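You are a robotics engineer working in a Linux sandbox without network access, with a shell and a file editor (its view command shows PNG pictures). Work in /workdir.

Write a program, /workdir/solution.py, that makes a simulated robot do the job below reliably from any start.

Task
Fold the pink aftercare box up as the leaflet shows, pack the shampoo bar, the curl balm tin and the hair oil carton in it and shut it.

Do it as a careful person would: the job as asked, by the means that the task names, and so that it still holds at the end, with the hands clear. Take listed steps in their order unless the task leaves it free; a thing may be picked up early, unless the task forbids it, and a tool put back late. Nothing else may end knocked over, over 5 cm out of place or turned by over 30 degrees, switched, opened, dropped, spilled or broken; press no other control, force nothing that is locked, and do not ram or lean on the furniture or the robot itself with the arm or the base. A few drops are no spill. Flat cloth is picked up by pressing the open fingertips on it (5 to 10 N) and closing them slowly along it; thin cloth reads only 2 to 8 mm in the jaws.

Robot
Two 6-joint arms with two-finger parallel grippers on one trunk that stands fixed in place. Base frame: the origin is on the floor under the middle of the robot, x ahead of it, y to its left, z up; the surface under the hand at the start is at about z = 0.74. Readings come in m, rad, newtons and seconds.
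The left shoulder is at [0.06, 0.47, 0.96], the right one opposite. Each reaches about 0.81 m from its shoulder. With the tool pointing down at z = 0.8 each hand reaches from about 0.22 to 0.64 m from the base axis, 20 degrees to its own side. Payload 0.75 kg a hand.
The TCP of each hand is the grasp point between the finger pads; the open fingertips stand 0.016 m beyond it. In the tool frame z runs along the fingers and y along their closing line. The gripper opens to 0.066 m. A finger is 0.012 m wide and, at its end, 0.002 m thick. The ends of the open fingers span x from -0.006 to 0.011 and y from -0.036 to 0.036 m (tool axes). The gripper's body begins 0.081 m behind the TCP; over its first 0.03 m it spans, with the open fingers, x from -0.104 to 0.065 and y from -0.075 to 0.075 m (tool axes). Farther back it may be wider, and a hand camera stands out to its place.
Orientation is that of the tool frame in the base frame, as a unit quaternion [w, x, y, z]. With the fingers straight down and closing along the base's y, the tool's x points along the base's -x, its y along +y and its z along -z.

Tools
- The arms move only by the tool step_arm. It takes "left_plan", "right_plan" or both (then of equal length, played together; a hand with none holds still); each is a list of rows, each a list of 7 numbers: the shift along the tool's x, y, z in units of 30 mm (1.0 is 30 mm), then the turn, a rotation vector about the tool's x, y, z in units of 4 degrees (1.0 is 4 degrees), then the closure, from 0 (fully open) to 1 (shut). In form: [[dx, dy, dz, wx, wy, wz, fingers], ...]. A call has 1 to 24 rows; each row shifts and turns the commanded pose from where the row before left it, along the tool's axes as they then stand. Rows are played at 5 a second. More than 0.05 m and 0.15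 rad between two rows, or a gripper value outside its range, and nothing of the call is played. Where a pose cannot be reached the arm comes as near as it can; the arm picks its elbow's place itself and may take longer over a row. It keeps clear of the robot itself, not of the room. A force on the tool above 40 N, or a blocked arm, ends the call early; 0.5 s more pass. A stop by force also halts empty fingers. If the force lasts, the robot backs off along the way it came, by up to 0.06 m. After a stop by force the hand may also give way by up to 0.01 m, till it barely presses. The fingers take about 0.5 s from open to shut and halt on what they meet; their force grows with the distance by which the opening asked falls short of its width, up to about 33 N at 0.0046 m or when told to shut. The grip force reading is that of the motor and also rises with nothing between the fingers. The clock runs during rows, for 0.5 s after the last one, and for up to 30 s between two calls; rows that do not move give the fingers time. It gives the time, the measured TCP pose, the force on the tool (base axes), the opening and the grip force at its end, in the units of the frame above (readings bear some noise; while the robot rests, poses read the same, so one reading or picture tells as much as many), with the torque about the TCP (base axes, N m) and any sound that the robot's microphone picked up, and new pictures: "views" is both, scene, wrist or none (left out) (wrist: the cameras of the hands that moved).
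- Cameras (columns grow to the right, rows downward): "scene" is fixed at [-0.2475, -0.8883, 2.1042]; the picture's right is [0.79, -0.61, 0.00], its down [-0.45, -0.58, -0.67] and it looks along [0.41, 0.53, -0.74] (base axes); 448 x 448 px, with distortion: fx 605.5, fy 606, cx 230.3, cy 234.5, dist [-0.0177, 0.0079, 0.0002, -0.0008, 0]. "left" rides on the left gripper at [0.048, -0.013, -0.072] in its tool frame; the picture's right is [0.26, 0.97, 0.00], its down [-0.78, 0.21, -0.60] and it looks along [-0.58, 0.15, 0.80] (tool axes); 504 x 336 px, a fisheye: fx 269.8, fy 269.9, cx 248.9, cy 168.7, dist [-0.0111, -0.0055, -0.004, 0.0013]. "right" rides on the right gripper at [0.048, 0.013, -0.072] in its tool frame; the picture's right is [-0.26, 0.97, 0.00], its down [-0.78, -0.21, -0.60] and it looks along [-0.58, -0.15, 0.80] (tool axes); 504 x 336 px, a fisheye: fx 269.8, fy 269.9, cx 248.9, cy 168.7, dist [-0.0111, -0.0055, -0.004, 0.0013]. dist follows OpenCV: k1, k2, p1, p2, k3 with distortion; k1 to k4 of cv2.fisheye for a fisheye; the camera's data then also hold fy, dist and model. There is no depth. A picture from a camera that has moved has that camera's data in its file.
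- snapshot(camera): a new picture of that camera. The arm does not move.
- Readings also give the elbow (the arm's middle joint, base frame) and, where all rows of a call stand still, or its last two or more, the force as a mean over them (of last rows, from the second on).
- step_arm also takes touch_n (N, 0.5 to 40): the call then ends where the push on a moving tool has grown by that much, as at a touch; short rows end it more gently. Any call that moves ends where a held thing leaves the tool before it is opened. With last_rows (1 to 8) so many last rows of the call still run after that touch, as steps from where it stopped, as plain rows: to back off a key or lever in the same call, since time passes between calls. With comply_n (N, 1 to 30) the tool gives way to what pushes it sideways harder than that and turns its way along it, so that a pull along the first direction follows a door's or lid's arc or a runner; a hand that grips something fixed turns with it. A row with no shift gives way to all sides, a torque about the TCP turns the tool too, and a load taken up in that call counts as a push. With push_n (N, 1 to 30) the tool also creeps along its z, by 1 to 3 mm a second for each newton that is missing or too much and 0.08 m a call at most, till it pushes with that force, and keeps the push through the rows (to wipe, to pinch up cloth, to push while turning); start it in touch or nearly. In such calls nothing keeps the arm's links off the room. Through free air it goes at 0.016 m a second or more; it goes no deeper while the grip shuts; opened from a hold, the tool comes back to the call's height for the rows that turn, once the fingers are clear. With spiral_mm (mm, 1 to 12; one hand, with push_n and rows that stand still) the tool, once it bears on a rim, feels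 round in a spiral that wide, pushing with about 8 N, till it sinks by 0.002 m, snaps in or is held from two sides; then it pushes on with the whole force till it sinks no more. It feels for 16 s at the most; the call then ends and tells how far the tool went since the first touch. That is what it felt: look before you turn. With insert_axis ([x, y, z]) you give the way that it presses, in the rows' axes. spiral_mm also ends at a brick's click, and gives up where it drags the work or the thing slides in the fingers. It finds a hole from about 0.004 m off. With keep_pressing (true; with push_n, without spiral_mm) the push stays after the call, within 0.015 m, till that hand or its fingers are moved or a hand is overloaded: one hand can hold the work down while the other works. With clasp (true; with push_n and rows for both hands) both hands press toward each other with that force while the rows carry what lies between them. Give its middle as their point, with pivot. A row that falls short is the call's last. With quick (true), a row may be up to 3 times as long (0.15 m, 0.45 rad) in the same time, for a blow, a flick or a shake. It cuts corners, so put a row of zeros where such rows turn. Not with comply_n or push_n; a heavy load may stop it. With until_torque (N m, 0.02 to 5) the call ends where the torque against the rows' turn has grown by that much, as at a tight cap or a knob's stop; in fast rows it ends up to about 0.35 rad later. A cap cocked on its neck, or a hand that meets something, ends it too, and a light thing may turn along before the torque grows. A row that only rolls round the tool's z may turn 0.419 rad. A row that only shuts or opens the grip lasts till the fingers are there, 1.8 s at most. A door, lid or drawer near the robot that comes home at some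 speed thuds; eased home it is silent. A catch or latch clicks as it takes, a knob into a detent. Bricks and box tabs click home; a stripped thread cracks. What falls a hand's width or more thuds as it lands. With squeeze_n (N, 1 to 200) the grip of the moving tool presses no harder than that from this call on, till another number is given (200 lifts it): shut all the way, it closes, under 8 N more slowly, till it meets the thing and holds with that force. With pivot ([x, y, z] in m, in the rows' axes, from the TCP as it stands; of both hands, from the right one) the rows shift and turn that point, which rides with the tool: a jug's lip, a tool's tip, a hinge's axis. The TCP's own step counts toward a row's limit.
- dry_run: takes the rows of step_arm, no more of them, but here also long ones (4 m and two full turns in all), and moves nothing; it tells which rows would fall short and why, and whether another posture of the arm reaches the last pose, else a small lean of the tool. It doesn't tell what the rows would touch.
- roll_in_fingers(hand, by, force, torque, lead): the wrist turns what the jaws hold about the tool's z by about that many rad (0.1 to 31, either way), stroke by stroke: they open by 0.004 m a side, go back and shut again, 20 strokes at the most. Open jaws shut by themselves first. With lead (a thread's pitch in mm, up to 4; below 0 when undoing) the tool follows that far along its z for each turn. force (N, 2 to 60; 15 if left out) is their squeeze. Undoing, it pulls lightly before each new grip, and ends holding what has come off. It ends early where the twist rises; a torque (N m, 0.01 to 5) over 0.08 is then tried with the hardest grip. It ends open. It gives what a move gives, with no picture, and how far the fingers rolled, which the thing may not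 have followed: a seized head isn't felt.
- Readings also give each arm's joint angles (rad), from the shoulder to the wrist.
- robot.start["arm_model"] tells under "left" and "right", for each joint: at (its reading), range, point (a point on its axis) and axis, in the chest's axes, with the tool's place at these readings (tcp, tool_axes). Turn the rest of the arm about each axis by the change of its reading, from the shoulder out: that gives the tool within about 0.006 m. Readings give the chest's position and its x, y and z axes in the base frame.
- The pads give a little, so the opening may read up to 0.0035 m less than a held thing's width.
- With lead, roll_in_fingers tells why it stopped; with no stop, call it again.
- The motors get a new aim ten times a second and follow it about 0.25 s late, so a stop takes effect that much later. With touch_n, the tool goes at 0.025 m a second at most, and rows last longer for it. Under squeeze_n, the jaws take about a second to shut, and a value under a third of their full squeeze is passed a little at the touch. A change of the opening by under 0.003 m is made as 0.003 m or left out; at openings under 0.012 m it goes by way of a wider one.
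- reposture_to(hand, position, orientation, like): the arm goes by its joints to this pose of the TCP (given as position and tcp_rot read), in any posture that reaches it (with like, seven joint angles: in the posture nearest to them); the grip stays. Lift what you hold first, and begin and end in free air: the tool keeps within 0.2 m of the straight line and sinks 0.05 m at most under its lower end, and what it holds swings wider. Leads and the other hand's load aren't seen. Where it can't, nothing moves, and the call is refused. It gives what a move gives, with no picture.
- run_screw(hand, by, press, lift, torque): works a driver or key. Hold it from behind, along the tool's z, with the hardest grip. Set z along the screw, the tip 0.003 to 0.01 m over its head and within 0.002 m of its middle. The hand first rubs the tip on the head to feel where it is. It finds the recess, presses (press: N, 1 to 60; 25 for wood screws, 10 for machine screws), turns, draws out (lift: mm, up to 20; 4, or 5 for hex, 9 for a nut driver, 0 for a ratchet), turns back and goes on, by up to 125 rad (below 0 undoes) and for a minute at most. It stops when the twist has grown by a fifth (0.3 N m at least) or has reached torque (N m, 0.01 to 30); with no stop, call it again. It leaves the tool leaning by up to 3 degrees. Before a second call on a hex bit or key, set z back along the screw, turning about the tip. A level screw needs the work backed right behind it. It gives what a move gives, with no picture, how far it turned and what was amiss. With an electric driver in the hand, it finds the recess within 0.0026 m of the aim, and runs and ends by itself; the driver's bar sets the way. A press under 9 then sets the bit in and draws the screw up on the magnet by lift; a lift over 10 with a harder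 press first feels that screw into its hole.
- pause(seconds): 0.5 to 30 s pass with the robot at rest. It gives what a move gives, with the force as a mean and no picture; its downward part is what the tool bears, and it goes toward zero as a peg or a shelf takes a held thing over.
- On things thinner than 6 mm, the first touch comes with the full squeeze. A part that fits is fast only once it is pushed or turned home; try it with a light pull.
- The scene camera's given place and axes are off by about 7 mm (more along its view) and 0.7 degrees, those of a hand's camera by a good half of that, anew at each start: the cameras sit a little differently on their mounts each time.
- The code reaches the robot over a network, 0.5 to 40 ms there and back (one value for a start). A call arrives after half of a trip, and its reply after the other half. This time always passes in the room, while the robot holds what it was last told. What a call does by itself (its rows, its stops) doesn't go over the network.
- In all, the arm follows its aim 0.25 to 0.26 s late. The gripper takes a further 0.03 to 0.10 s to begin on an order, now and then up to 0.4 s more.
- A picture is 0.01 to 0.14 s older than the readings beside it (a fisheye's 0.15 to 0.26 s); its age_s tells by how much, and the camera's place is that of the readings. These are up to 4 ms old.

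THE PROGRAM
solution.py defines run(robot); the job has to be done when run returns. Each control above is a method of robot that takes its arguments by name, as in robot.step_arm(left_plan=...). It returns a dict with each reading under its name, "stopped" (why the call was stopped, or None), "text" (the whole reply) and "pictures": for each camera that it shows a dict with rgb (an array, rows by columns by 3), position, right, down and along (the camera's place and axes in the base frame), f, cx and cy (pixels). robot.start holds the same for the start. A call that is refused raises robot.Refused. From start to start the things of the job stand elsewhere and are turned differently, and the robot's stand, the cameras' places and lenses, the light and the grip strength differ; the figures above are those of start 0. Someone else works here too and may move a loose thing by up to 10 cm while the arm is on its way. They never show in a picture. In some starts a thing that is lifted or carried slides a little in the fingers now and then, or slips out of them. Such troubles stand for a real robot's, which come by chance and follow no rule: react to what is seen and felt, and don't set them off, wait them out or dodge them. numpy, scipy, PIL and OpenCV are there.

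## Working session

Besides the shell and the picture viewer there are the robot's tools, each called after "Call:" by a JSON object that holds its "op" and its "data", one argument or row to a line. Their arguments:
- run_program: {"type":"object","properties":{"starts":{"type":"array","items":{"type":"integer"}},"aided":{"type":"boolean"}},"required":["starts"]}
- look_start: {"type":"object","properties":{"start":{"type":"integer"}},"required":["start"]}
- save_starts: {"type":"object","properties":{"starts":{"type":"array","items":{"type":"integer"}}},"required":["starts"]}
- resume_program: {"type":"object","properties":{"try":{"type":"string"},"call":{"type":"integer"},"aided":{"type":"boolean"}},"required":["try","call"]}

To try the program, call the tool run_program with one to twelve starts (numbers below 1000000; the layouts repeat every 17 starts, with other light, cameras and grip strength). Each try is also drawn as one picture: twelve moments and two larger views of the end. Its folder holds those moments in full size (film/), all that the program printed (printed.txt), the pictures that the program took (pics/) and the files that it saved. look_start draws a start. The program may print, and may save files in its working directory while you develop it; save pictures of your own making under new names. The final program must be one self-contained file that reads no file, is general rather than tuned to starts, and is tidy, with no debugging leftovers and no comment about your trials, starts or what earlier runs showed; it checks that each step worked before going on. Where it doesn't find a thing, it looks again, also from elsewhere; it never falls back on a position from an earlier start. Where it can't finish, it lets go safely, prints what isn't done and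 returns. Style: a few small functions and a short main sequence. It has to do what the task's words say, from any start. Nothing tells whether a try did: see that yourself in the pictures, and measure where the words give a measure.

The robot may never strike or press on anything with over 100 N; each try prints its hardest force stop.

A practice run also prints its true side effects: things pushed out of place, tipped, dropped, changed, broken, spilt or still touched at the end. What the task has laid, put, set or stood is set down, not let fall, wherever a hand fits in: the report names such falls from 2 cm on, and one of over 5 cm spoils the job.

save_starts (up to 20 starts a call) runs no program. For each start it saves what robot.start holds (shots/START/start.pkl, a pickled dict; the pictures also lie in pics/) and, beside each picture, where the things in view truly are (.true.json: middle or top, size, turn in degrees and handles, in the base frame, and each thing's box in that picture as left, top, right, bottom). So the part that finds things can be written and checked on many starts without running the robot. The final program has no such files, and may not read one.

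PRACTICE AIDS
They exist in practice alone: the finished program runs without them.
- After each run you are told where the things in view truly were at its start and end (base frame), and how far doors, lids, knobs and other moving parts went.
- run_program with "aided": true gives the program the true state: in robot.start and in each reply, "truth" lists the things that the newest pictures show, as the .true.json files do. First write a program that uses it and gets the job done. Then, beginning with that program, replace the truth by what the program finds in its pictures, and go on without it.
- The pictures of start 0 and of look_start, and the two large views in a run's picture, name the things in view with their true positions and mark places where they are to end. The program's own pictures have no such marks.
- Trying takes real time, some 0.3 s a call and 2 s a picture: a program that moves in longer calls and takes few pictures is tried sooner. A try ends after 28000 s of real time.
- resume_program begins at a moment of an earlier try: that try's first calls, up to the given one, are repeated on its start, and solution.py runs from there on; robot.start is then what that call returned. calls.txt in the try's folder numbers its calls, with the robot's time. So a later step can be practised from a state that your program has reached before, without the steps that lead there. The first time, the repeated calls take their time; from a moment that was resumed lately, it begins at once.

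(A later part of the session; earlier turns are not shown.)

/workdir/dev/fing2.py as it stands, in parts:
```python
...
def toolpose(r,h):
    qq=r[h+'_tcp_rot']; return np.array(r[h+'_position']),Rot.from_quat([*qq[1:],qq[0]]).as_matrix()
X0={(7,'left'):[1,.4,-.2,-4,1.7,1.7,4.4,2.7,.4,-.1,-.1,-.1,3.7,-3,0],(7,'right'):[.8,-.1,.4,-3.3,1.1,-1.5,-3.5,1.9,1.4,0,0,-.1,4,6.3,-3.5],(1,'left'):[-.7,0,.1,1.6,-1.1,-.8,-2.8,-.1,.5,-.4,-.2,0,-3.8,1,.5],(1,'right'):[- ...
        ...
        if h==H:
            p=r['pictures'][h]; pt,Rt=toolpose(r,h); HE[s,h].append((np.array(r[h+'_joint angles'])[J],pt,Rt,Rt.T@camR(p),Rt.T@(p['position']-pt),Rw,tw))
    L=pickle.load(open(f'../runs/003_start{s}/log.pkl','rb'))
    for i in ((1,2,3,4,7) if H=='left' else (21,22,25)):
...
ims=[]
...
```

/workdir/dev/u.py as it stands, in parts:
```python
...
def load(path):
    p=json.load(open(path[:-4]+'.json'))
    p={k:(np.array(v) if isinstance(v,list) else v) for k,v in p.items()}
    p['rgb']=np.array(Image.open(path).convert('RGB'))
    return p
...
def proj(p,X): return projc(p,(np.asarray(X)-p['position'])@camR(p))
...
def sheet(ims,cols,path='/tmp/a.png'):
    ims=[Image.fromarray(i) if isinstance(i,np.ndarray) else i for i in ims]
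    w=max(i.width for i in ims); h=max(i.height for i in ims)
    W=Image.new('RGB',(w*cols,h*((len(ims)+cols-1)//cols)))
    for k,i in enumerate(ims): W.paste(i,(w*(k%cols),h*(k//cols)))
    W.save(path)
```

View /tmp/a.png

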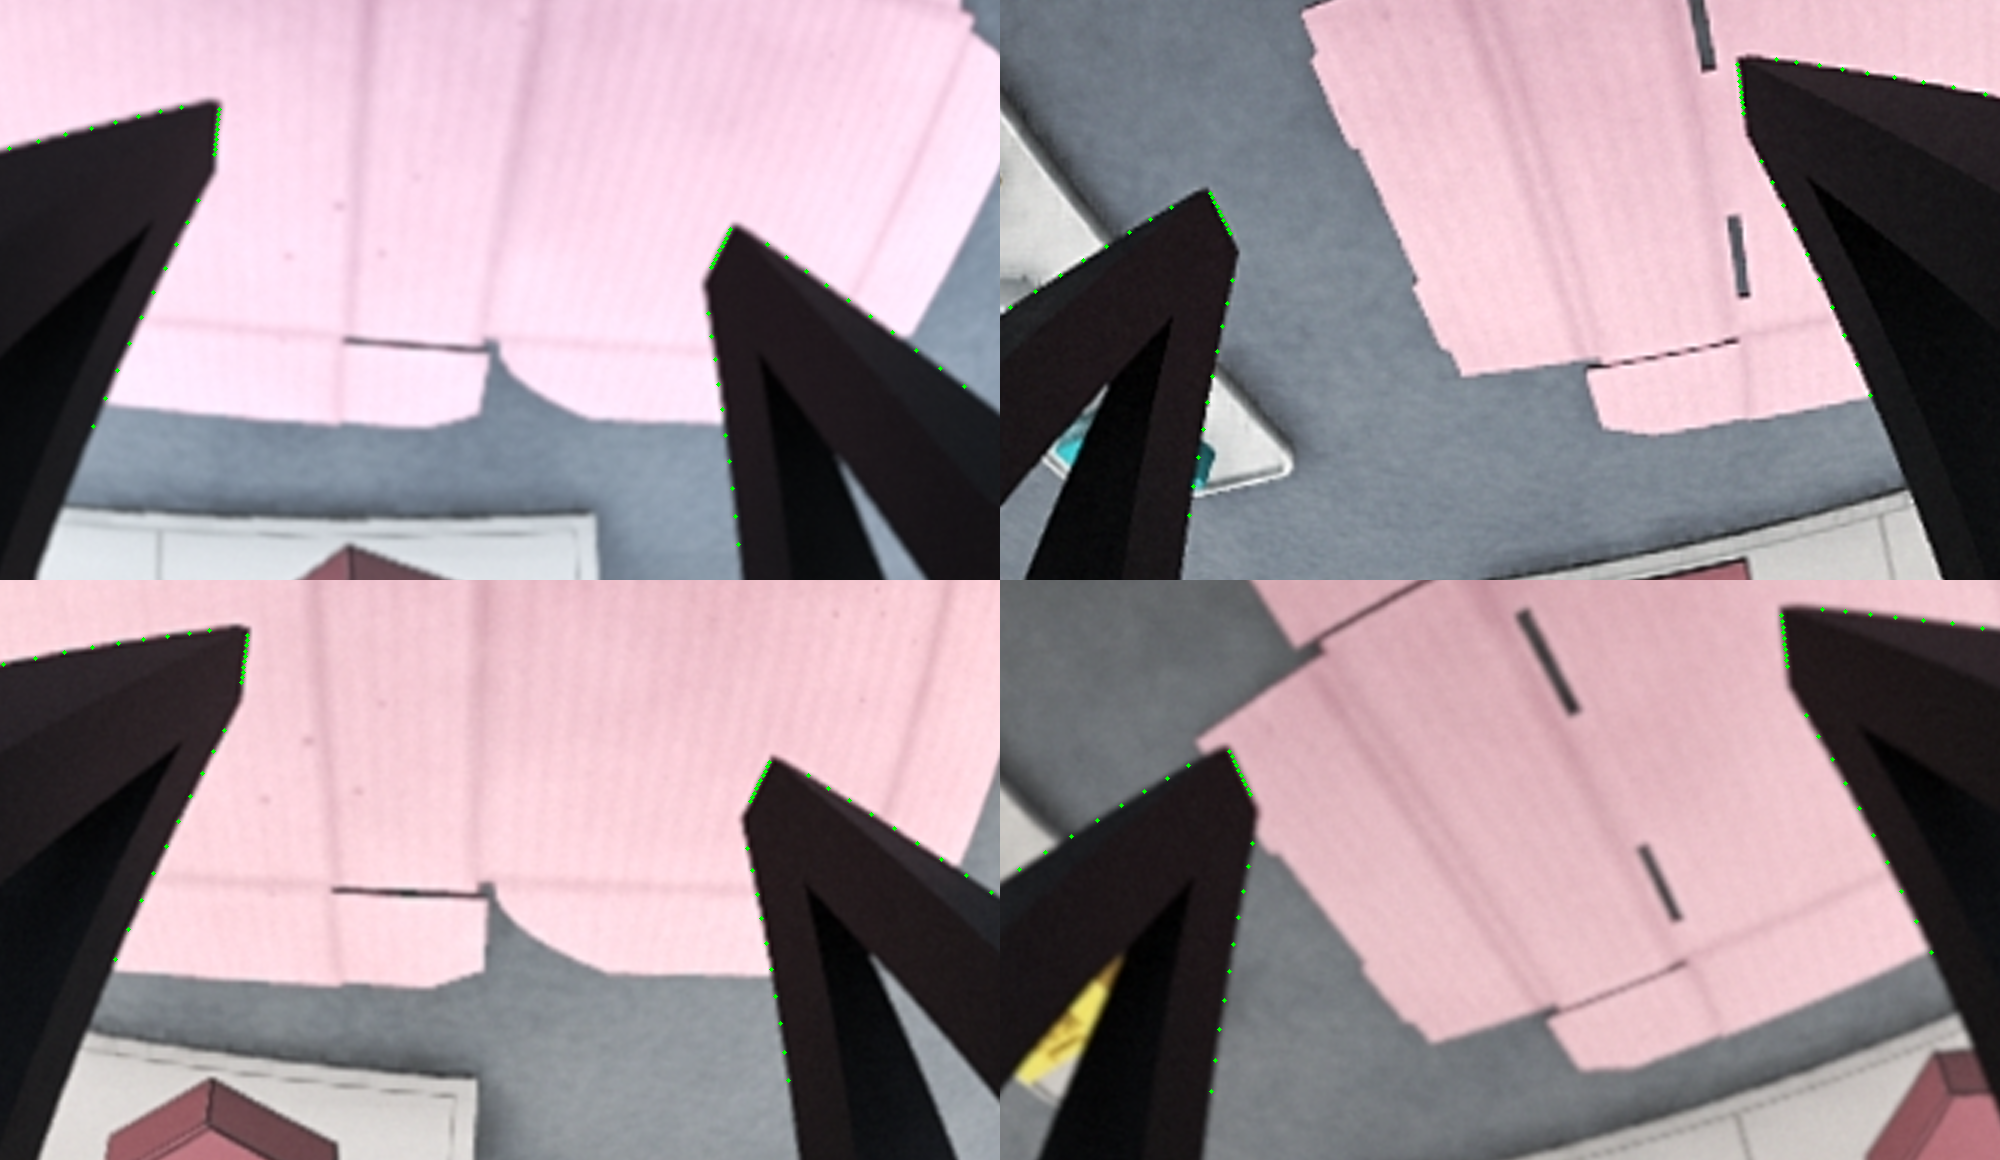

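```bash
cd /workdir/dev
cat > p1_arm.py <<'EOF'
"""Folds the pink mailer box, packs the three goods and shuts the lid."""
import cv2
import numpy as np
from scipy.spatial.transform import Rotation

MM = 1e-3
JOINTS = [0, 1, 3, 4, 5, 6]
OPEN = 0.066
TIP = np.array([3.4, 0.0, 15.65]) * MM
DOWN = np.diag([-1.0, 1.0, -1.0])


def rotv(v):
    return cv2.Rodrigues(np.asarray(v, float))[0]


def logr(R):
    return Rotation.from_matrix(R).as_rotvec()


def rx(deg):
    return rotv([np.radians(deg), 0, 0])


def ry(deg):
    return rotv([0, np.radians(deg), 0])


def rz(deg):
    return rotv([0, 0, np.radians(deg)])


def frame(R, p):
    T = np.eye(4)
    T[:3, :3], T[:3, 3] = R, p
    return T


def apply(T, points):
    return np.asarray(points) @ T[:3, :3].T + T[:3, 3]


def blend(A, B, s):
    R = A[:3, :3] @ rotv(s * logr(A[:3, :3].T @ B[:3, :3]))
    return frame(R, (1 - s) * A[:3, 3] + s * B[:3, 3])


def gap(A, B):
    return np.linalg.norm(A[:3, 3] - B[:3, 3]), np.linalg.norm(logr(A[:3, :3].T @ B[:3, :3]))


class Arm:
    """Kinematics of one arm, its calibration and what its motors were last told."""

    FRICTION = np.array([3.0, 12.0, 8.0, 4.0, 4.0, 5.0]) * 1e-3

    def __init__(self, name, start):
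        self.name = name
        model = start["arm_model"][name]
        chest = np.array(start["chest position"])
        self.at = np.array(model["at"])[JOINTS]
        self.range = np.array(model["range"])[JOINTS]
        self.points = np.array(model["point"])[JOINTS] + chest
        axes = np.array(model["axis"])[JOINTS]
        self.axes = axes / np.linalg.norm(axes, axis=1, keepdims=True)
        self.home = frame(Rotation.from_matrix(np.array(model["tool_axes"]).T).as_matrix(), model["tcp"] + chest)
        self.offset, self.shift = np.zeros(6), np.zeros(3)
        self.read(start)
        self.aim, self.told = self.q.copy(), self.q.copy()
        self.bias = np.array([0, 6e-3, 0, 0, 0, 0])
        self.way = np.zeros(6)
        self.width = OPEN

    def chain(self, q):
        T, points, axes = np.eye(4), [], []
        for point, axis, angle in zip(self.points, self.axes, q - self.at):
            points.append(apply(T, point))
            axes.append(T[:3, :3] @ axis)
            R = rotv(axis * angle)
            T = T @ frame(R, point - R @ point)
        return T @ self.home, np.array(points), np.array(axes)

    def solve(self, T, q):
        for _ in range(60):
            now, points, axes = self.chain(q)
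            miss = np.r_[T[:3, 3] - now[:3, 3], 0.2 * logr(T[:3, :3] @ now[:3, :3].T)]
            if np.abs(miss).max() < 1e-5:
                break
            J = np.r_[np.cross(axes, now[:3, 3] - points).T, 0.2 * axes.T]
            step = J.T @ np.linalg.solve(J @ J.T + 2e-5 * np.eye(6), miss)
            q = np.clip(q + step * min(1, 0.3 / np.abs(step).max()), self.range[:, 0] + 0.02, self.range[:, 1] - 0.02)
        return q, np.linalg.norm(miss)

    def read(self, reply):
        w, x, y, z = reply[self.name + "_tcp_rot"]
        q = np.array(reply[self.name + "_joint angles"])[JOINTS]
        tcp, points, axes = self.chain(q)
        J = np.cross(axes, tcp[:3, 3] - points).T
        miss = reply[self.name + "_position"] - tcp[:3, 3]
        self.q = q + J.T @ np.linalg.solve(J @ J.T + 0.02 * np.eye(3), miss)
        self.reading = frame(Rotation.from_quat([x, y, z, w]).as_matrix(), reply[self.name + "_position"])
        self.force = np.array(reply[self.name + "_ft_force"])
        self.opening = reply[self.name + "_width"]

    def tip(self, q=None):
        """True pose of the point midway between the fingertips."""
        T = self.chain((self.q if q is None else q) + self.offset)[0]
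        return frame(T[:3, :3], apply(T, TIP) + self.shift)

    def joints_for(self, tip, q):
        T = frame(tip[:3, :3], apply(tip, -TIP) - self.shift)
        q, miss = self.solve(T, q + self.offset)
        return q - self.offset, miss

    def route(self, goals, step):
        """Joint angles and jaw openings, row by row, through (tip pose, opening) goals."""
        rows, q, width = [], self.aim, self.width
        for goal, new_width in goals:
            start = self.tip(q)
            length, turn = gap(start, goal)
            n = int(np.ceil(max(length / step, turn / min(4 * step, 0.11), 1e-9)))
            for s in np.arange(1, n + 1) / n:
                q, miss = self.joints_for(blend(start, goal, s), q)
                rows.append((q, width + s * (new_width - width), miss))
            width = new_width
        return rows

    def row(self, told, width):
        A, B = self.chain(self.told)[0], self.chain(told)[0]
        self.told, self.width = told, width
        shift = A[:3, :3].T @ (B[:3, 3] - A[:3, 3]) / 0.03
        turn = np.degrees(logr(A[:3, :3].T @ B[:3, :3])) / 4
        return [float(v) for v in (*shift, *turn, np.clip(1 - width / OPEN, 0, 1))]

    def lead(self, q):
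        """Motor aim that brings the joints to q against their friction."""
        change = q - self.aim
        self.way = np.clip(self.way + change / 1.5e-3, -1, 1)
        self.aim = q
        return q + self.way * self.FRICTION - self.bias
EOF
cat > exp_base.py <<'EOF'

import pickle
np.set_printoptions(precision=4, suppress=True, linewidth=200)
CAL={(7, 'left'):[1.0, 0.38, 0.01, -4.06, 1.55, 1.48, 4.8, 2.78, 1.48, -0.13, -0.22, -0.3, 4.3, -4.05, 1.66],
(7, 'right'):[0.94, -0.08, 0.43, -3.37, 0.92, -1.33, -3.8, 3.13, 2.87, 0.01, 0.01, -0.09, 4.12, 4.42, -1.79]}
class X:
    def __init__(s,robot):
        s.robot=robot; s.arms={h:Arm(h,robot.start) for h in ('left','right')}; s.f=open('log.txt','w'); s.log=[]; s.n=0
        s.box=frame(rz(5.1),[.3792,.0653,.74]); s.r=robot.start
        for h,a in s.arms.items():
            a.offset=np.radians(CAL[7,h][:6]); a.shift=np.array(CAL[7,h][12:])*MM
            T=frame(DOWN,a.reading[:3,3]+[0,0,.01]); a.told=a.solve(T,a.q)[0]
            r=robot.reposture_to(hand=h,position=T[:3,3].tolist(),orientation=[0,0,1,0]); s.n+=1; a.read(r); a.aim=a.q.copy()
    def p(s,*a): print(*a,file=s.f,flush=True)
    def B(s,p,R): return s.box@frame(R@DOWN,np.array(p,float)*MM)
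    def call(s,plans,**kw):
        r=s.robot.step_arm(**{h+'_plan':p for h,p in plans.items()},**kw); s.n+=1; s.r=r
        for a in s.arms.values(): a.read(r)
        if r['stopped']: s.p('STOP',r['stopped'])
        for k in r:
            if 'sound' in k or 'hear' in k: s.p(k,r[k])
        return r
    def go(s,h,goals,step=.02,settle=0,tag='',**kw):
        a=s.arms[h]; rows=[]
        for q,w,miss in a.route([(s.B(p,R),w*MM) for p,R,w in goals],step):
            if miss>1e-3: s.p('miss',miss)
            told=a.lead(q); T0,T1=a.chain(a.told)[0],a.chain(told)[0]; d,t=gap(T0,T1); n=int(np.ceil(max(d/.045,t/.14,1e-9))); q0=a.told
            for i in range(n): rows.append(a.row(q0+(told-q0)*(i+1)/n,w))
        for i in range(0,len(rows),24): s.call({h:rows[i:i+24]},**kw)
        s.show(h,tag)
        for i in range(settle):
            e=a.aim-a.q
            if gap(a.tip(),a.tip(a.aim))[0]<.0005: break
            flip=(np.sign(e)!=np.sign(a.way))&(np.abs(e)>1e-3)
            if i==0: a.bias=a.bias-e*.7
            told=a.told+e+flip*(np.sign(e)-a.way)*a.FRICTION*.8; a.way=np.where(flip,np.sign(e),a.way)
            s.call({h:[a.row(told,a.width)]}); s.show(h,'  settle')
    def show(s,h,tag):
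        a=s.arms[h]; T=np.linalg.inv(s.box)@a.tip(); A=np.linalg.inv(s.box)@a.tip(a.aim)
        s.p(s.n,h[0],tag,'tip',(T[:3,3]/MM).round(1),'err',((T-A)[:3,3]/MM).round(1),'dq',((a.q-a.aim)*1e3).round(0),'w',round(a.opening/MM,1),'F',(s.box[:3,:3].T@a.force).round(0),s.r[h+'_gripper_force'],s.ang())
    def ang(s):
        o=[]
        for t in s.r.get('truth',[]):
            n=t['name'][19:]
            if 'now' in t and abs(t['now'])>.4: o.append(''.join(w[0] for w in n.split())+n.split()[-1][1]+':%.0f'%t['now'])
            if t['name']=='pink aftercare box': o.insert(0,'%s %.0f t%.0f'%(np.round((np.array(t['centre'])-[.379,.065,.741])/MM).astype(int),t['yaw'],t['tilt']))
        return ' '.join(o)
    def pic(s,h,views='wrist'):
        a=s.arms[h]; r=s.call({h:[a.row(a.told,a.width)]},views=views); s.log.append(r); s.p('   pic',len(s.log)-1,s.ang()); pickle.dump(s.log,open('log.pkl','wb'))
EOF
cat p1_arm.py exp_base.py - > ../solution.py <<'EOF'
def run(robot):
    x=X(robot); h='left'
    def pinch(xin,z,w,tilt):
        # inner fingertip at xin (near side, x<0); tilt>0 raises the outer finger
        R=ry(tilt)@rz(-90)
        return (np.array([xin,0,z])+ry(tilt)@[-w/2,0,0],R,w)
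    x.go('right',[([-50,-350,230],rz(0),66)],.03)
    x.go(h,[([-105,0,100],rz(-90),66)],.03,settle=3,tag='above')
    x.go(h,[pinch(-72,15,66,-2.6)],.01,settle=3,tag='near')
    x.pic(h,'both')
    for z in (7,3,0,-3,-6): x.go(h,[pinch(-72,z,66,-2.6)],.003,tag='down %d'%z)
    for w in (62,58,55): x.go(h,[pinch(-72,-6,w,-2.6)],.003,tag='close %d'%w,squeeze_n=4)
    x.pic(h)
    for t in (2,7,12,20,30): x.go(h,[pinch(-72,-6,54,t)],.003,tag='tilt %d'%t)
    x.pic(h,'both')
    for w,t in ((50,25),(45,20),(38,10),(30,0),(20,0),(12,0)): x.go(h,[pinch(-72,-6,w,t)],.003,tag='fold %d %d'%(w,t))
    x.pic(h,'both')
    x.go(h,[pinch(-72,10,12,0),pinch(-60,10,40,0),pinch(-60,80,66,0)],.01,tag='off')
    x.pic(h,'both')
EOF
cat > film.py <<'EOF'
import sys
from u import *
# usage: film.py run [crop]  : sheet of the logged pictures
d=sorted(glob.glob('/workdir/runs/*'))[-1] if len(sys.argv)<2 or sys.argv[1]=='-' else glob.glob('/workdir/runs/'+sys.argv[1]+'*')[-1]
L=pickle.load(open(d+'/log.pkl','rb')); ims=[]
sel=[int(a) for a in sys.argv[2:]] or range(len(L))
for i in sel:
    for c,p in L[i]['pictures'].items():
        if c=='scene':
            t=[t for t in L[i].get('truth',[]) if t['name']=='pink aftercare box']
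            uv=proj(p,np.array(t[0]['centre'] if t else [.38,.1,.74])+[0,0,.04]); r=.2*p['f']/np.linalg.norm(p['position']-[.38,.1,.74])
            im=Image.fromarray(p['rgb']).resize((504,336),Image.LANCZOS,box=tuple(np.clip([uv[0]-r*1.2,uv[1]-r*.8,uv[0]+r*1.2,uv[1]+r*.8],0,448)))
        else: im=Image.fromarray(np.rot90(p['rgb'],2))
        im=np.array(im); cv2.putText(im,str(i),(5,20),0,.7,(0,255,0),2); ims.append(im)
sheet(ims,3 if len(ims)<10 else 4)
EOF
```

```text
(no output)
```

Call:
{"op": "run_program", "data": {
  "starts": [7],
  "aided": true
}}

```text
start 7: the program ran to its end; ended at 53 s after 36 calls; force stops 0; side effects: none; picture: runs/004_start7/film.png
truly, at the start (base frame, m): pink aftercare box middle [0.379, 0.065, 0.741], turned 5.0 degrees; shampoo bar middle [0.49, -0.268, 0.754], turned 107.0 degrees; pink aftercare box inside top [0.379, 0.067, 0.743], turned 5.0 degrees; curl balm tin middle [0.414, -0.286, 0.754], turned 95.0 degrees; hair oil carton middle [0.343, -0.302, 0.754], turned 100.0 degrees; pink aftercare box left side middle [0.273, 0.056, 0.741], turned to -0.0 degrees (shut 90.0, open 0.0); pink aftercare box back wall middle [0.37, 0.166, 0.741], turned to -0.0 degrees (shut 90.0, open 0.0); pink aftercare box left back ear middle [0.265, 0.156, 0.741], turned to 0.0 degrees (shut 90.0, open 0.0); pink aftercare box front wall middle [0.388, -0.036, 0.741], turned to -0.0 degrees (shut 90.0, open 0.0); pink aftercare box right side middle [0.485, 0.075, 0.741], turned to -0.0 degrees (shut 90.0, open 0.0); pink aftercare box left front ear middle [0.283, -0.046, 0.741], turned to -0.0 degrees (shut 90.0, open 0.0); pink aftercare box wall top middle [0.391, -0.064, 0.741], turned to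 -0.0 degrees (shut 90.0, open 0.0); pink aftercare box right back ear middle [0.476, 0.175, 0.741], turned to 0.0 degrees (shut 90.0, open 0.0); goods tray middle [0.417, -0.285, 0.745], turned 103.0 degrees; pink aftercare box inner wall middle [0.393, -0.091, 0.741], turned to 0.0 degrees (shut 90.0, open 0.0); pink aftercare box right front ear middle [0.494, -0.028, 0.741], turned to -0.0 degrees (shut 90.0, open 0.0)
truly, at the end (base frame, m): pink aftercare box middle [0.383, 0.059, 0.742], turned 5.0 degrees; shampoo bar middle [0.49, -0.268, 0.754], turned 107.0 degrees; pink aftercare box inside top [0.383, 0.061, 0.743], turned 5.0 degrees; curl balm tin middle [0.414, -0.286, 0.754], turned 95.0 degrees; hair oil carton middle [0.343, -0.302, 0.754], turned 100.0 degrees; pink aftercare box left side middle [0.278, 0.05, 0.742], turned to -0.0 degrees (shut 90.0, open 0.0); pink aftercare box left back ear middle [0.269, 0.15, 0.742], turned to 0.1 degrees (shut 90.0, open 0.0); pink aftercare box left front ear middle [0.287, -0.052, 0.742], turned to 0.0 degrees (shut 90.0, open 0.0); pink aftercare box back wall middle [0.375, 0.16, 0.742], turned to -0.0 degrees (shut 90.0, open 0.0); pink aftercare box front wall middle [0.392, -0.042, 0.742], turned to 0.0 degrees (shut 90.0, open 0.0); pink aftercare box wall top middle [0.395, -0.069, 0.742], turned to -0.0 degrees (shut 90.0, open 0.0); pink aftercare box inner wall middle [0.397, -0.097, 0.742], turned to -0.0 degrees (shut 90.0, open 0.0); pink aftercare box left lid wing middle [0.271, 0.25, 0.742], turned to 0.0 degrees (shut 90.0, open 0.0); pink aftercare box right side middle [0.489, 0.069, 0.742], turned to 0.0 degrees (shut 90.0, open 0.0); pink aftercare box lid middle [0.366, 0.256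, 0.741], turned to 0.0 degrees (shut 90.0, open 0.0); pink aftercare box right back ear middle [0.48, 0.169, 0.742], turned to 0.0 degrees (shut 90.0, open 0.0)
truly, parts that move: pink aftercare box left side turns from 90 (shut) to 0 (open) degrees: -0 at the start, -0 to 10.2 on the way, -0 at the end; pink aftercare box back wall turns from 90 (shut) to 0 (open) degrees: -0 at the start, -0 to -0 on the way, -0 at the end; pink aftercare box left back ear turns from 90 (shut) to 0 (open) degrees: 0 at the start, 0 to 0.1 on the way, 0.1 at the end; pink aftercare box front wall turns from 90 (shut) to 0 (open) degrees: -0 at the start, -0 to -0 on the way, 0 at the end; pink aftercare box right side turns from 90 (shut) to 0 (open) degrees: -0 at the start, -0 to -0 on the way, 0 at the end; pink aftercare box left front ear turns from 90 (shut) to 0 (open) degrees: -0 at the start, -0 to -0 on the way, 0 at the end; pink aftercare box wall top turns from 90 (shut) to 0 (open) degrees: -0 at the start, -0 to -0 on the way, -0 at the end; pink aftercare box right back ear turns from 90 (shut) to 0 (open) degrees: 0 at the start, 0 to 0 on the way, 0 at the end
```

```bash
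cd /workdir/dev; cat $(ls -d ../runs/* | tail -1)/log.txt; python3 film.py
```

```text
3 r  tip [ -54.5 -350.8  225.3] err [-4.5 -0.8 -4.7] dq [ 2.  2. 14.  4.  2. -1.] w 65.9 F [5. 3. 1.] 0.1 [0 0 0] 5 t0
4 l above tip [-106.5    4.1   92.6] err [-1.5  4.1 -7.4] dq [ 1. 11.  9. -2. -1.  1.] w 65.9 F [-0. -0.  2.] 0.1 [0 0 0] 5 t0
5 l   settle tip [-105.2   -0.9   96.5] err [-0.2 -0.9 -3.5] dq [ 1. 12. -7.  1.  1. -1.] w 65.9 F [ 1. -1. -2.] 0.1 [0 0 0] 5 t0
6 l   settle tip [-105.8   -0.9  100.4] err [-0.8 -0.9  0.4] dq [ 1.  1. -3.  2.  2.  2.] w 65.9 F [ 4. -6. -1.] 0.0 [0 0 0] 5 t0
7 l   settle tip [-104.5    1.7   99.8] err [ 0.5  1.7 -0.2] dq [-1. -3.  6. -2. -2.  1.] w 65.9 F [ 2. -7. -1.] 0.0 [0 0 0] 5 t0
8 l near tip [-103.8    3.6   11.1] err [ 1.2  3.6 -2.4] dq [-4.  3.  5. -4.  2. -0.] w 65.9 F [1. 0. 2.] 0.1 [0 0 0] 5 t0
9 l   settle tip [-105.8    1.1   11.8] err [-0.8  1.1 -1.7] dq [-3.  2.  2. 12. -1. -5.] w 65.9 F [ 0.  1. -4.] 0.1 [0 0 0] 5 t0
10 l   settle tip [-105.5   -0.7   13.3] err [-0.5 -0.7 -0.2] dq [ 2.  1. -0. -3. -3.  6.] w 65.9 F [ 2. -4. -2.] 0.0 [0 0 0] 5 t0
11 l   settle tip [-105.5   -0.8   13.5] err [-0.5 -0.8  0. ] dq [ 3.  0.  0. -3. -3.  2.] w 65.9 F [ 1. -0. -3.] 0.1 [0 0 0] 5 t0
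   pic 0 [0 0 0] 5 t0
13 l down 7 tip [-105.3   -2.6    6.4] err [-0.3 -2.6  0.9] dq [ 1.  1. -6.  3. -1. -2.] w 65.9 F [-1.  3.  2.] 0.0 [0 0 0] 5 t0
14 l down 3 tip [-105.4   -2.2    3.1] err [-0.4 -2.2  1.6] dq [ 1. -1. -5.  4.  2. -2.] w 65.9 F [-2.  4.  2.] 0.2 [0 0 1] 5 t0
15 l down 0 tip [-105.3   -2.4    2.8] err [-0.3 -2.4  4.3] dq [ 1. -6. -7.  4.  9. -3.] w 65.9 F [-3.  9. 10.] 0.0 [0 0 0] 5 t0
16 l down -3 tip [-105.2   -2.7    2.9] err [-0.2 -2.7  7.4] dq [  1. -13.  -7.   5.  15. -10.] w 65.9 F [-6. 15. 18.] 0.1 [0 0 0] 5 t0
17 l down -6 tip [-105.1   -2.8    2.7] err [-0.1 -2.8 10.2] dq [  1. -18.  -8.   5.  22. -11.] w 65.9 F [-7. 16. 24.] 0.0 [0 0 0] 5 t0
18 l close 62 tip [-105.    -4.1    2.8] err [-2.  -4.1 10.2] dq [  6. -19.  -5.   5.  17.  -5.] w 61.6 F [-7. 14. 22.] 0.0 [-1 -2  0] 5 t0
19 l close 58 tip [-104.9   -4.4    2.9] err [-3.9 -4.4 10.2] dq [ 11. -20.  -4.   1.  16.   2.] w 59.4 F [-5. 11. 20.] 1.8 [-2 -3  0] 5 t0
20 l close 55 tip [-104.    -5.4    2.7] err [-4.5 -5.4 10. ] dq [ 14. -19.  -5.  -1.  15.   7.] w 57.0 F [-6. 11. 17.] 5.5 [-2 -3  0] 5 t0
   pic 1 [-2 -3  0] 5 t0
22 l tilt 2 tip [-102.4   -7.9    4.9] err [-3.4 -7.9 10. ] dq [ 13. -19.  -5.   1.   1.  14.] w 56.3 F [-4.  7. 15.] 3.6 [ 0 -5  0] 5 t0 lsi:5
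23 l tilt 7 tip [-102.2   -8.     7.3] err [-3.4 -8.  10. ] dq [ 12. -21.  -0.   5.  -6.  12.] w 56.1 F [-5.  7. 15.] 3.0 [ 0 -5  0] 5 t0 lsi:10
24 l tilt 12 tip [-101.    -7.9    9.6] err [-2.6 -7.9 10. ] dq [ 12. -18.  -8.   1.   3.  15.] w 54.6 F [-4.  6. 13.] 0.1 [ 0 -5  0] 5 t0
25 l tilt 20 tip [-99.4  -7.7  13.4] err [-2.  -7.7 10.2] dq [  9. -16. -10.   7.   6.  10.] w 54.5 F [-3.  5. 13.] 0.1 [ 0 -5  0] 5 t0
26 l tilt 30 tip [-97.4  -7.6  17.7] err [-2.1 -7.6 10.2] dq [  8. -17.  -7.  11.   3.   9.] w 54.2 F [-3.  4. 12.] 0.0 [ 0 -5  0] 5 t0
   pic 2 [ 0 -5  0] 5 t0
28 l fold 50 25 tip [-97.6  -7.   15. ] err [-3.  -7.  10.4] dq [ 10. -19.  -5.   7.   5.  11.] w 50.4 F [ 1. -4.  9.] 0.0 [ 0 -5  0] 5 t0
29 l fold 45 20 tip [-96.7  -6.6  11.6] err [-3.6 -6.6  9.9] dq [ 11. -21.  -0.   6.   1.   8.] w 43.5 F [ 1. -4.  8.] 0.1 [-1 -5  0] 5 t0
30 l fold 38 10 tip [-95.8  -6.8   7.5] err [-5.1 -6.8 10.2] dq [ 12. -21.   1.  11.   2.   4.] w 37.9 F [ 1. -3.  9.] 0.1 [-2 -5  0] 5 t0
31 l fold 30 0 tip [-91.7  -6.4   4.3] err [-4.7 -6.4 10.3] dq [ 12. -21.  -3.   6.   8.   4.] w 31.6 F [ 0. -3.  2.] 0.5 [-1 -4  1] 5 t0
32 l fold 20 0 tip [-90.5  -8.    4.1] err [-8.5 -8.  10.1] dq [ 22. -20.  -2.   5.   7.   9.] w 20.9 F [-6.  5. 15.] 4.2 [ 3 -5  1] 5 t0
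33 l fold 12 0 tip [-89.8  -8.5   4. ] err [-11.8  -8.5  10. ] dq [ 28. -22.   2.   4.   5.  13.] w 20.7 F [-8.  7. 16.] 3.0 [ 4 -6  1] 5 t0
   pic 3 [ 4 -6  0] 5 t0
35 l off tip [-93.9   0.5  80.1] err [-0.9  0.5  0.1] dq [ 2. -3.  4. -3. -2.  4.] w 65.9 F [ 1. -1. -3.] 0.1 [ 4 -6  1] 5 t0
   pic 4 [ 4 -6  1] 5 t0
```

View /tmp/a.png

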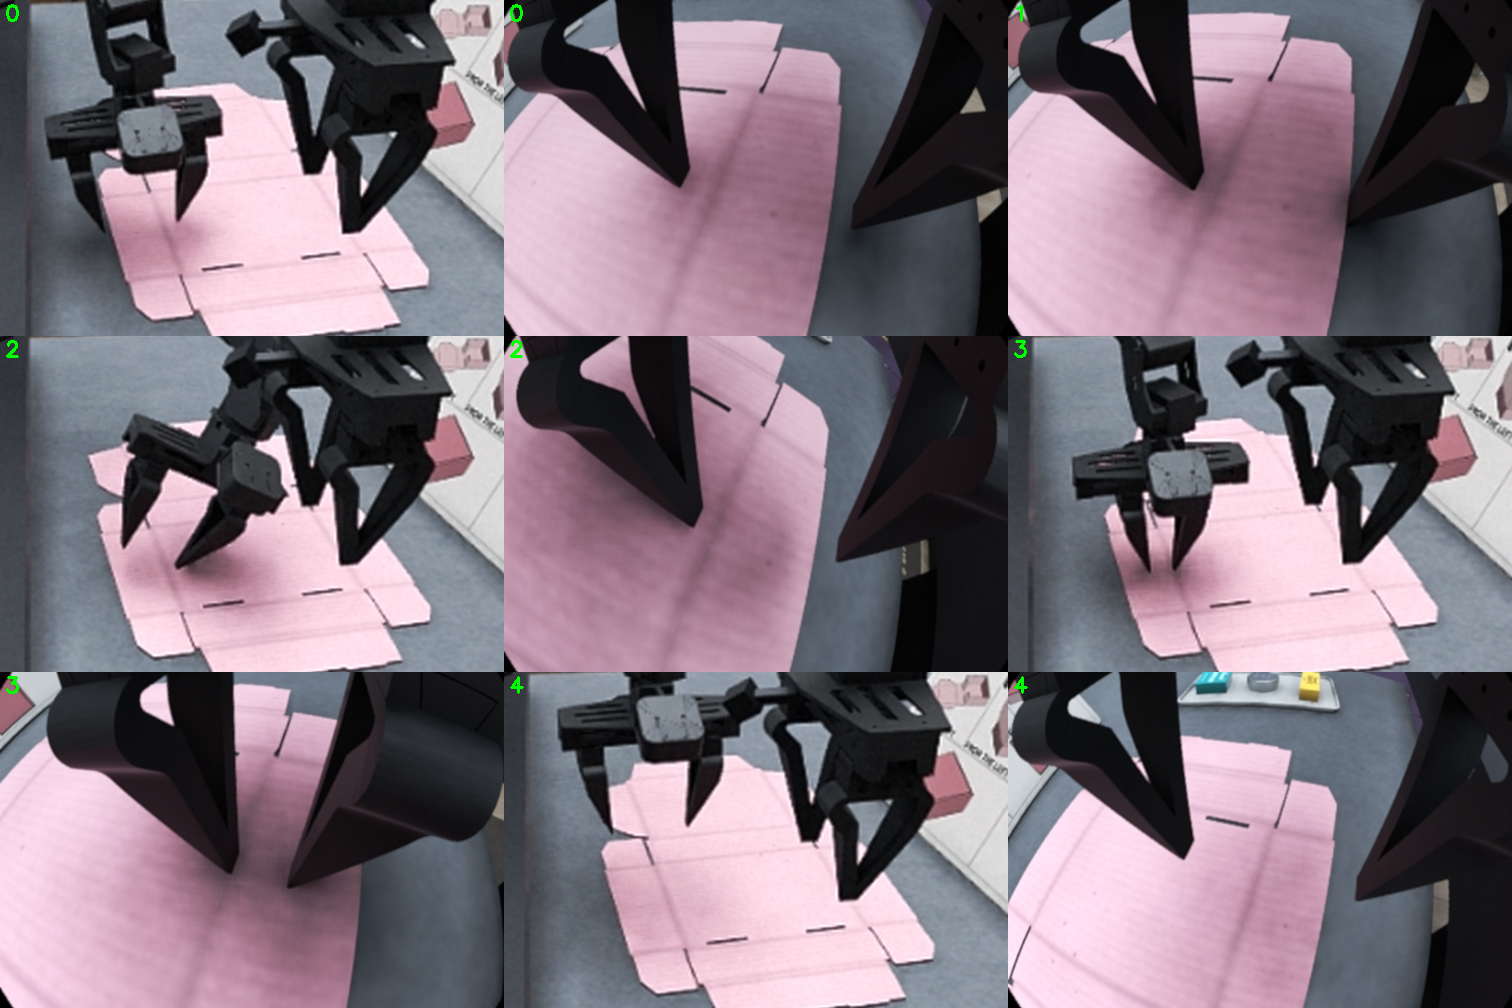

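```bash
cd /workdir/dev; python3 - <<'EOF'
s=open('exp_base.py').read()
s=s.replace("    def pic(s,h","""    def rebox(s):
        t={t['name']:t for t in s.r['truth']}['pink aftercare box']; s.box=frame(rz(t['yaw']),[*t['centre'][:2],.74])
    def pic(s,h""")
s=s.replace("s.call({h:[a.row(told,a.width)]}); s.show(h,'  settle')","s.call({h:[a.row(told,a.width)]})\n        if settle: s.show(h,'  settled')")
s=s.replace("        s.show(h,tag)\n","        if not settle and tag: s.show(h,tag)\n")
s=s.replace("a.offset=np.radians(CAL[7,h][:6]); a.shift=np.array(CAL[7,h][12:])*MM","a.offset=np.radians(CAL[7,h][:6]); a.shift=np.array(CAL[7,h][12:])*MM-[0,0,.0012]")
open('exp_base.py','w').write(s)
EOF
cat p1_arm.py exp_base.py - > ../solution.py <<'EOF'
def run(robot):
    x=X(robot); h='left'
    x.go('right',[([-50,-350,230],rz(0),66)],.03)
    def scoop(hinge,outdeg,L,yaw,sq,tilt,step,press=7):
        x.rebox()
        O=rz(outdeg)   # +x of O points outward
        def pinch(z,w,t,back=6):
            Q=O@ry(-t)
            return (np.array([*hinge,z])+O@[-back,0,0]+Q@[w/2,0,0],Q@rz(yaw-outdeg),w)
        w=min(66,L+6+6)
        x.go(h,[pinch(70,w,-3)],.03)
        x.go(h,[pinch(12,w,-3)],.01,settle=3,tag='near')
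        x.go(h,[pinch(-1,w,-3.5)],.003,tag='down')
        x.go(h,[pinch(-1,L+3,-3.5),pinch(-1,L+3,-3.5),pinch(-1,L+3,-3.5)],.003,tag='close',squeeze_n=3)
        x.go(h,[pinch(3-press,L+3,-2)],.003,tag='press')
        g=[pinch(3-press,L+4,t) for t in np.linspace(0,tilt,6)]
        x.go(h,[(p,R,L-6) for p,R,_ in g],step,tag='tilt sq %d'%sq,squeeze_n=sq)
        x.pic(h)
        p,R,_=g[-1]
        x.go(h,[(p+[0,0,10],R,66),pinch(70,66,tilt-10)],.02,tag='off')
        x.pic(h)
    scoop((-81.5,0),180,49.5,-90,8,45,.03)
    scoop((81.5,0),0,49.5,-90,14,45,.03,9)
    scoop((0,268.6),90,41,0,8,45,.03)
    scoop((-77,210),180,41,-90,5,45,.03,5)
EOF
```

```text
(no output)
```

Call:
{"op": "run_program", "data": {
  "starts": [7],
  "aided": true
}}

```text
start 7: the program ran to its end; ended at 70 s after 49 calls; force stops 0; side effects: care lid is still touched; picture: runs/005_start7/film.png
truly, at the start (base frame, m): pink aftercare box middle [0.379, 0.065, 0.741], turned 5.0 degrees; shampoo bar middle [0.49, -0.268, 0.754], turned 107.0 degrees; pink aftercare box inside top [0.379, 0.067, 0.743], turned 5.0 degrees; curl balm tin middle [0.414, -0.286, 0.754], turned 95.0 degrees; hair oil carton middle [0.343, -0.302, 0.754], turned 100.0 degrees; pink aftercare box left side middle [0.273, 0.056, 0.741], turned to -0.0 degrees (shut 90.0, open 0.0); pink aftercare box back wall middle [0.37, 0.166, 0.741], turned to -0.0 degrees (shut 90.0, open 0.0); pink aftercare box left back ear middle [0.265, 0.156, 0.741], turned to 0.0 degrees (shut 90.0, open 0.0); pink aftercare box front wall middle [0.388, -0.036, 0.741], turned to -0.0 degrees (shut 90.0, open 0.0); pink aftercare box right side middle [0.485, 0.075, 0.741], turned to -0.0 degrees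 (shut 90.0, open 0.0); pink aftercare box left front ear middle [0.283, -0.046, 0.741], turned to -0.0 degrees (shut 90.0, open 0.0); pink aftercare box wall top middle [0.391, -0.064, 0.741], turned to -0.0 degrees (shut 90.0, open 0.0); pink aftercare box right back ear middle [0.476, 0.175, 0.741], turned to 0.0 degrees (shut 90.0, open 0.0); goods tray middle [0.417, -0.285, 0.745], turned 103.0 degrees; pink aftercare box inner wall middle [0.393, -0.091, 0.741], turned to 0.0 degrees (shut 90.0, open 0.0); pink aftercare box right front ear middle [0.494, -0.028, 0.741], turned to -0.0 degrees (shut 90.0, open 0.0)
truly, at the end (base frame, m): pink aftercare box middle [0.379, 0.063, 0.823], turned 5.0 degrees; shampoo bar middle [0.49, -0.268, 0.754], turned 107.0 degrees; pink aftercare box inside top [0.378, 0.064, 0.824], turned 5.0 degrees; curl balm tin middle [0.414, -0.286, 0.754], turned 95.0 degrees; hair oil carton middle [0.343, -0.302, 0.754], turned 100.0 degrees; pink aftercare box left lid wing middle [0.268, 0.253, 0.798], turned to 0.3 degrees (shut 90.0, open 0.0); pink aftercare box lid middle [0.355, 0.258, 0.837], turned to -4.9 degrees (shut 90.0, open 0.0); pink aftercare box lid flap middle [0.344, 0.347, 0.844], turned to 20.3 degrees (shut 90.0, open 0.0); pink aftercare box left back ear middle [0.267, 0.153, 0.796], turned to 0.0 degrees (shut 90.0, open 0.0); pink aftercare box back wall middle [0.365, 0.162, 0.834], turned to -2.6 degrees (shut 90.0, open 0.0); pink aftercare box right lid wing middle [0.442, 0.269, 0.875], turned to 0.1 degrees (shut 90.0, open 0.0); pink aftercare box right back ear middle [0.461, 0.17, 0.878], turned to 0.0 degrees (shut 90.0, open 0.0); pink aftercare box left side middle [0.281, 0.054, 0.783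], turned to 8.0 degrees (shut 90.0, open 0.0); goods tray middle [0.417, -0.285, 0.745], turned 103.0 degrees; pink aftercare box inner wall middle [0.401, -0.091, 0.803], turned to 0.0 degrees (shut 90.0, open 0.0); pink aftercare box right side middle [0.476, 0.071, 0.866], turned to 0.0 degrees (shut 90.0, open 0.0)
truly, parts that move: pink aftercare box left side turns from 90 (shut) to 0 (open) degrees: -0 at the start, -0 to 8 on the way, 8 at the end; pink aftercare box back wall turns from 90 (shut) to 0 (open) degrees: -0 at the start, -2.6 to -0 on the way, -2.6 at the end; pink aftercare box left back ear turns from 90 (shut) to 0 (open) degrees: 0 at the start, 0 to 0 on the way, 0 at the end; pink aftercare box front wall turns from 90 (shut) to 0 (open) degrees: -0 at the start, -0 to 0.1 on the way, 0 at the end; pink aftercare box right side turns from 90 (shut) to 0 (open) degrees: -0 at the start, -0 to 0.1 on the way, 0 at the end; pink aftercare box left front ear turns from 90 (shut) to 0 (open) degrees: -0 at the start, -0 to -0 on the way, 0 at the end; pink aftercare box wall top turns from 90 (shut) to 0 (open) degrees: -0 at the start, -0 to -0 on the way, -0 at the end; pink aftercare box right back ear turns from 90 (shut) to 0 (open) degrees: 0 at the start, 0 to 0 on the way, 0 at the end
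```

```bash
cd /workdir/dev; cat $(ls -d ../runs/* | tail -1)/log.txt; python3 film.py
```

```text
8 l   settled tip [-108.3    0.9   10.7] err [-2.1  0.9  0.3] dq [ 2. -3.  5.  4.  1. -2.] w 63.0 F [-1.  3.  0.] 0.0 [0 0 0] 5 t0
9 l down tip [-105.5    0.9    2.2] err [0.7 0.9 5. ] dq [ -2. -12.   3.   1.  10. -17.] w 63.1 F [-3. 10. 19.] 1.1 [0 0 0] 5 t0
10 l close tip [-108.8   -0.1    1.8] err [-7.1 -0.1  4.4] dq [ 14. -15.  10.   2.   7. -28.] w 55.9 F [-8. 14. 19.] 3.0 [0 0 0] 5 t0
11 l press tip [-104.3   -3.7    1.8] err [-2.6 -3.7  6.7] dq [  9. -14.  -2.  -4.   6.  12.] w 51.2 F [-5.  9. 18.] 0.0 [ 2 -1  0] 6 t0
12 l tilt sq 8 tip [-94.8  -3.7  18.9] err [-0.4 -3.7  4. ] dq [ 4. -4. -8.  4.  2. 10.] w 43.8 F [-5.  6. 10.] 0.0 [ 2 -1  0] 6 t0 lsi:8
   pic 0 [ 2 -2  0] 6 t0 lsi:8
14 l off tip [-102.2    0.2   83.5] err [ 0.3  0.2 -5.4] dq [  1.  16. -10.  -4.   3.   9.] w 65.8 F [ 5. -6. -2.] 0.1 [ 5 -1  1] 6 t0 lsi:8
   pic 1 [ 5 -1  1] 6 t0 lsi:8
20 l   settled tip [103.6   0.4   8.2] err [-2.6  0.4 -2.2] dq [1. 3. 1. 5. 5. 3.] w 62.9 F [ 4. -5. -4.] 0.0 [ 5 -1  1] 6 t0 lsi:8
21 l down tip [107.   -3.9   0.7] err [ 0.8 -3.9  3.5] dq [  3.   3. -18.   0.   5.  14.] w 62.2 F [ 1. -2.  8.] 0.1 [ 5 -1  1] 6 t0 lsi:8
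22 l close tip [102.4  -2.7   0.9] err [ 0.7 -2.7  3.5] dq [  1.   3. -19.   3.  11.   8.] w 53.3 F [-6.  7.  1.] 0.1 [4 0 1] 6 t0 lsi:8
23 l press tip [104.1  -3.4   1.4] err [ 2.3 -3.4  8.3] dq [  1.  -6. -17.  -2.  11.   8.] w 51.1 F [-5.  5.  2.] 0.2 [ 4 -1  0] 6 t0 lsi:8
24 l tilt sq 14 tip [97.2 -5.7 18.9] err [ 2.8 -5.7  6. ] dq [  2.   2. -25.   8.  11.  -3.] w 42.8 F [-1.  0.  6.] 0.1 [ 3 -2  0] 5 t0 lsi:8
   pic 2 [ 3 -2  0] 5 t0 lsi:8
26 l off tip [102.8  -1.   87.1] err [ 0.2 -1.  -1.8] dq [ 0.  6. -4. -1. -1.  5.] w 65.8 F [ 1.  0. -3.] 0.1 [-3  0  1] 5 t0 lsi:8
   pic 3 [-3  0  1] 5 t0 lsi:8
32 l   settled tip [  0.3 288.1  11. ] err [ 0.3 -1.   0.4] dq [ 3. -2.  0. -0. -3.  4.] w 53.8 F [-4.  1.  2.] 0.1 [-3  0  1] 5 t0 lsi:8
33 l down tip [  1.7 288.9   0.9] err [ 1.7 -0.2  3.5] dq [-1. -9. -5. -7. 12. 15.] w 54.0 F [-5.  2. 19.] 0.9 [-3  0  1] 5 t0 lsi:8
34 l close tip [  2.  289.8   0.6] err [2.  5.3 2.9] dq [-17.  -9.  -2.  -7.  16.   7.] w 49.8 F [-12.  10.  20.] 4.9 [-3  1  1] 5 t0 lsi:8
35 l press tip [  4.7 284.5   1.2] err [ 4.7 -0.1  5.9] dq [ -8. -17.  -5.   4.   9.  -4.] w 45.4 F [-7.  7. 23.] 1.5 [-3 -2  1] 5 t0 lsi:8
36 l tilt sq 8 tip [  6.  280.4  17.1] err [6.  1.9 5.2] dq [-10. -10.  -4. -13.   8.   3.] w 37.2 F [-3.  5. 15.] 6.4 [-3 -2  1] 5 t0 lfl:48 lsi:8
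   pic 4 [-3 -2  1] 5 t0 lfl:48 lsi:8
38 l off tip [  1.8 288.2  90.5] err [ 1.8 -1.4  1.6] dq [ 0. -3. -5. -2.  0.  5.] w 65.9 F [ 3. -3. -2.] 0.0 [-3 -5  1] 5 t0 lfl:20 lsi:8
   pic 5 [-3 -5  1] 5 t0 lfl:20 lsi:8
42 l   settled tip [-97.5 210.1  10.4] err [-0.1  0.1 -0.2] dq [ 0. -0.  2. -1. -3. -2.] w 54.0 F [ 1. -1.  0.] 0.0 [-3 -5  1] 5 t0 lfl:20 lsi:8
43 l down tip [-97.8 210.6   1.7] err [-0.3  0.6  4.3] dq [ -2. -14.  -2.  12.  23. -23.] w 54.3 F [-3.  8. 28.] 1.7 [-3 -5  1] 5 t0 lfl:20 lsi:8
44 l close tip [-98.  210.4   1.6] err [-5.1  0.4  4. ] dq [ 16. -14.   1.   0.  30.  -8.] w 52.9 F [-14.  12.  32.] 5.2 [-3 -5  1] 5 t0 lfl:20 lsi:8
45 l press tip [-92.6 207.4   1.9] err [ 0.4 -2.6  4.7] dq [  8. -13.  -6.  -8.  17.  16.] w 46.3 F [-6.  8. 21.] 12.7 [ 1 -6  1] 5 t0 llwi:1 lfl:20 lsi:8
46 l tilt sq 5 tip [-83.6 208.   15.9] err [ 3.3 -2.   1.9] dq [ -0.  -3. -10.  -1.   4.   4.] w 34.4 F [-2.  1.  5.] 0.0 [ 0 -6  1] 6 t0 lfl:20 lsi:8
   pic 6 [ 0 -6  1] 6 t0 lfl:20 lsi:8
48 l off tip [-96.5 210.9  88.8] err [ 1.5  0.9 -0.1] dq [-0.  2. -5. -8.  3.  6.] w 65.9 F [ 5. -3. -2.] 0.1 [ 0 -3 80] 5 t23 li:-5 lfl:20 bwa:-2 lsi:8
   pic 7 [ 0 -2 82] 5 t25 li:-5 lfl:20 bwa:-3 lsi:8
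```

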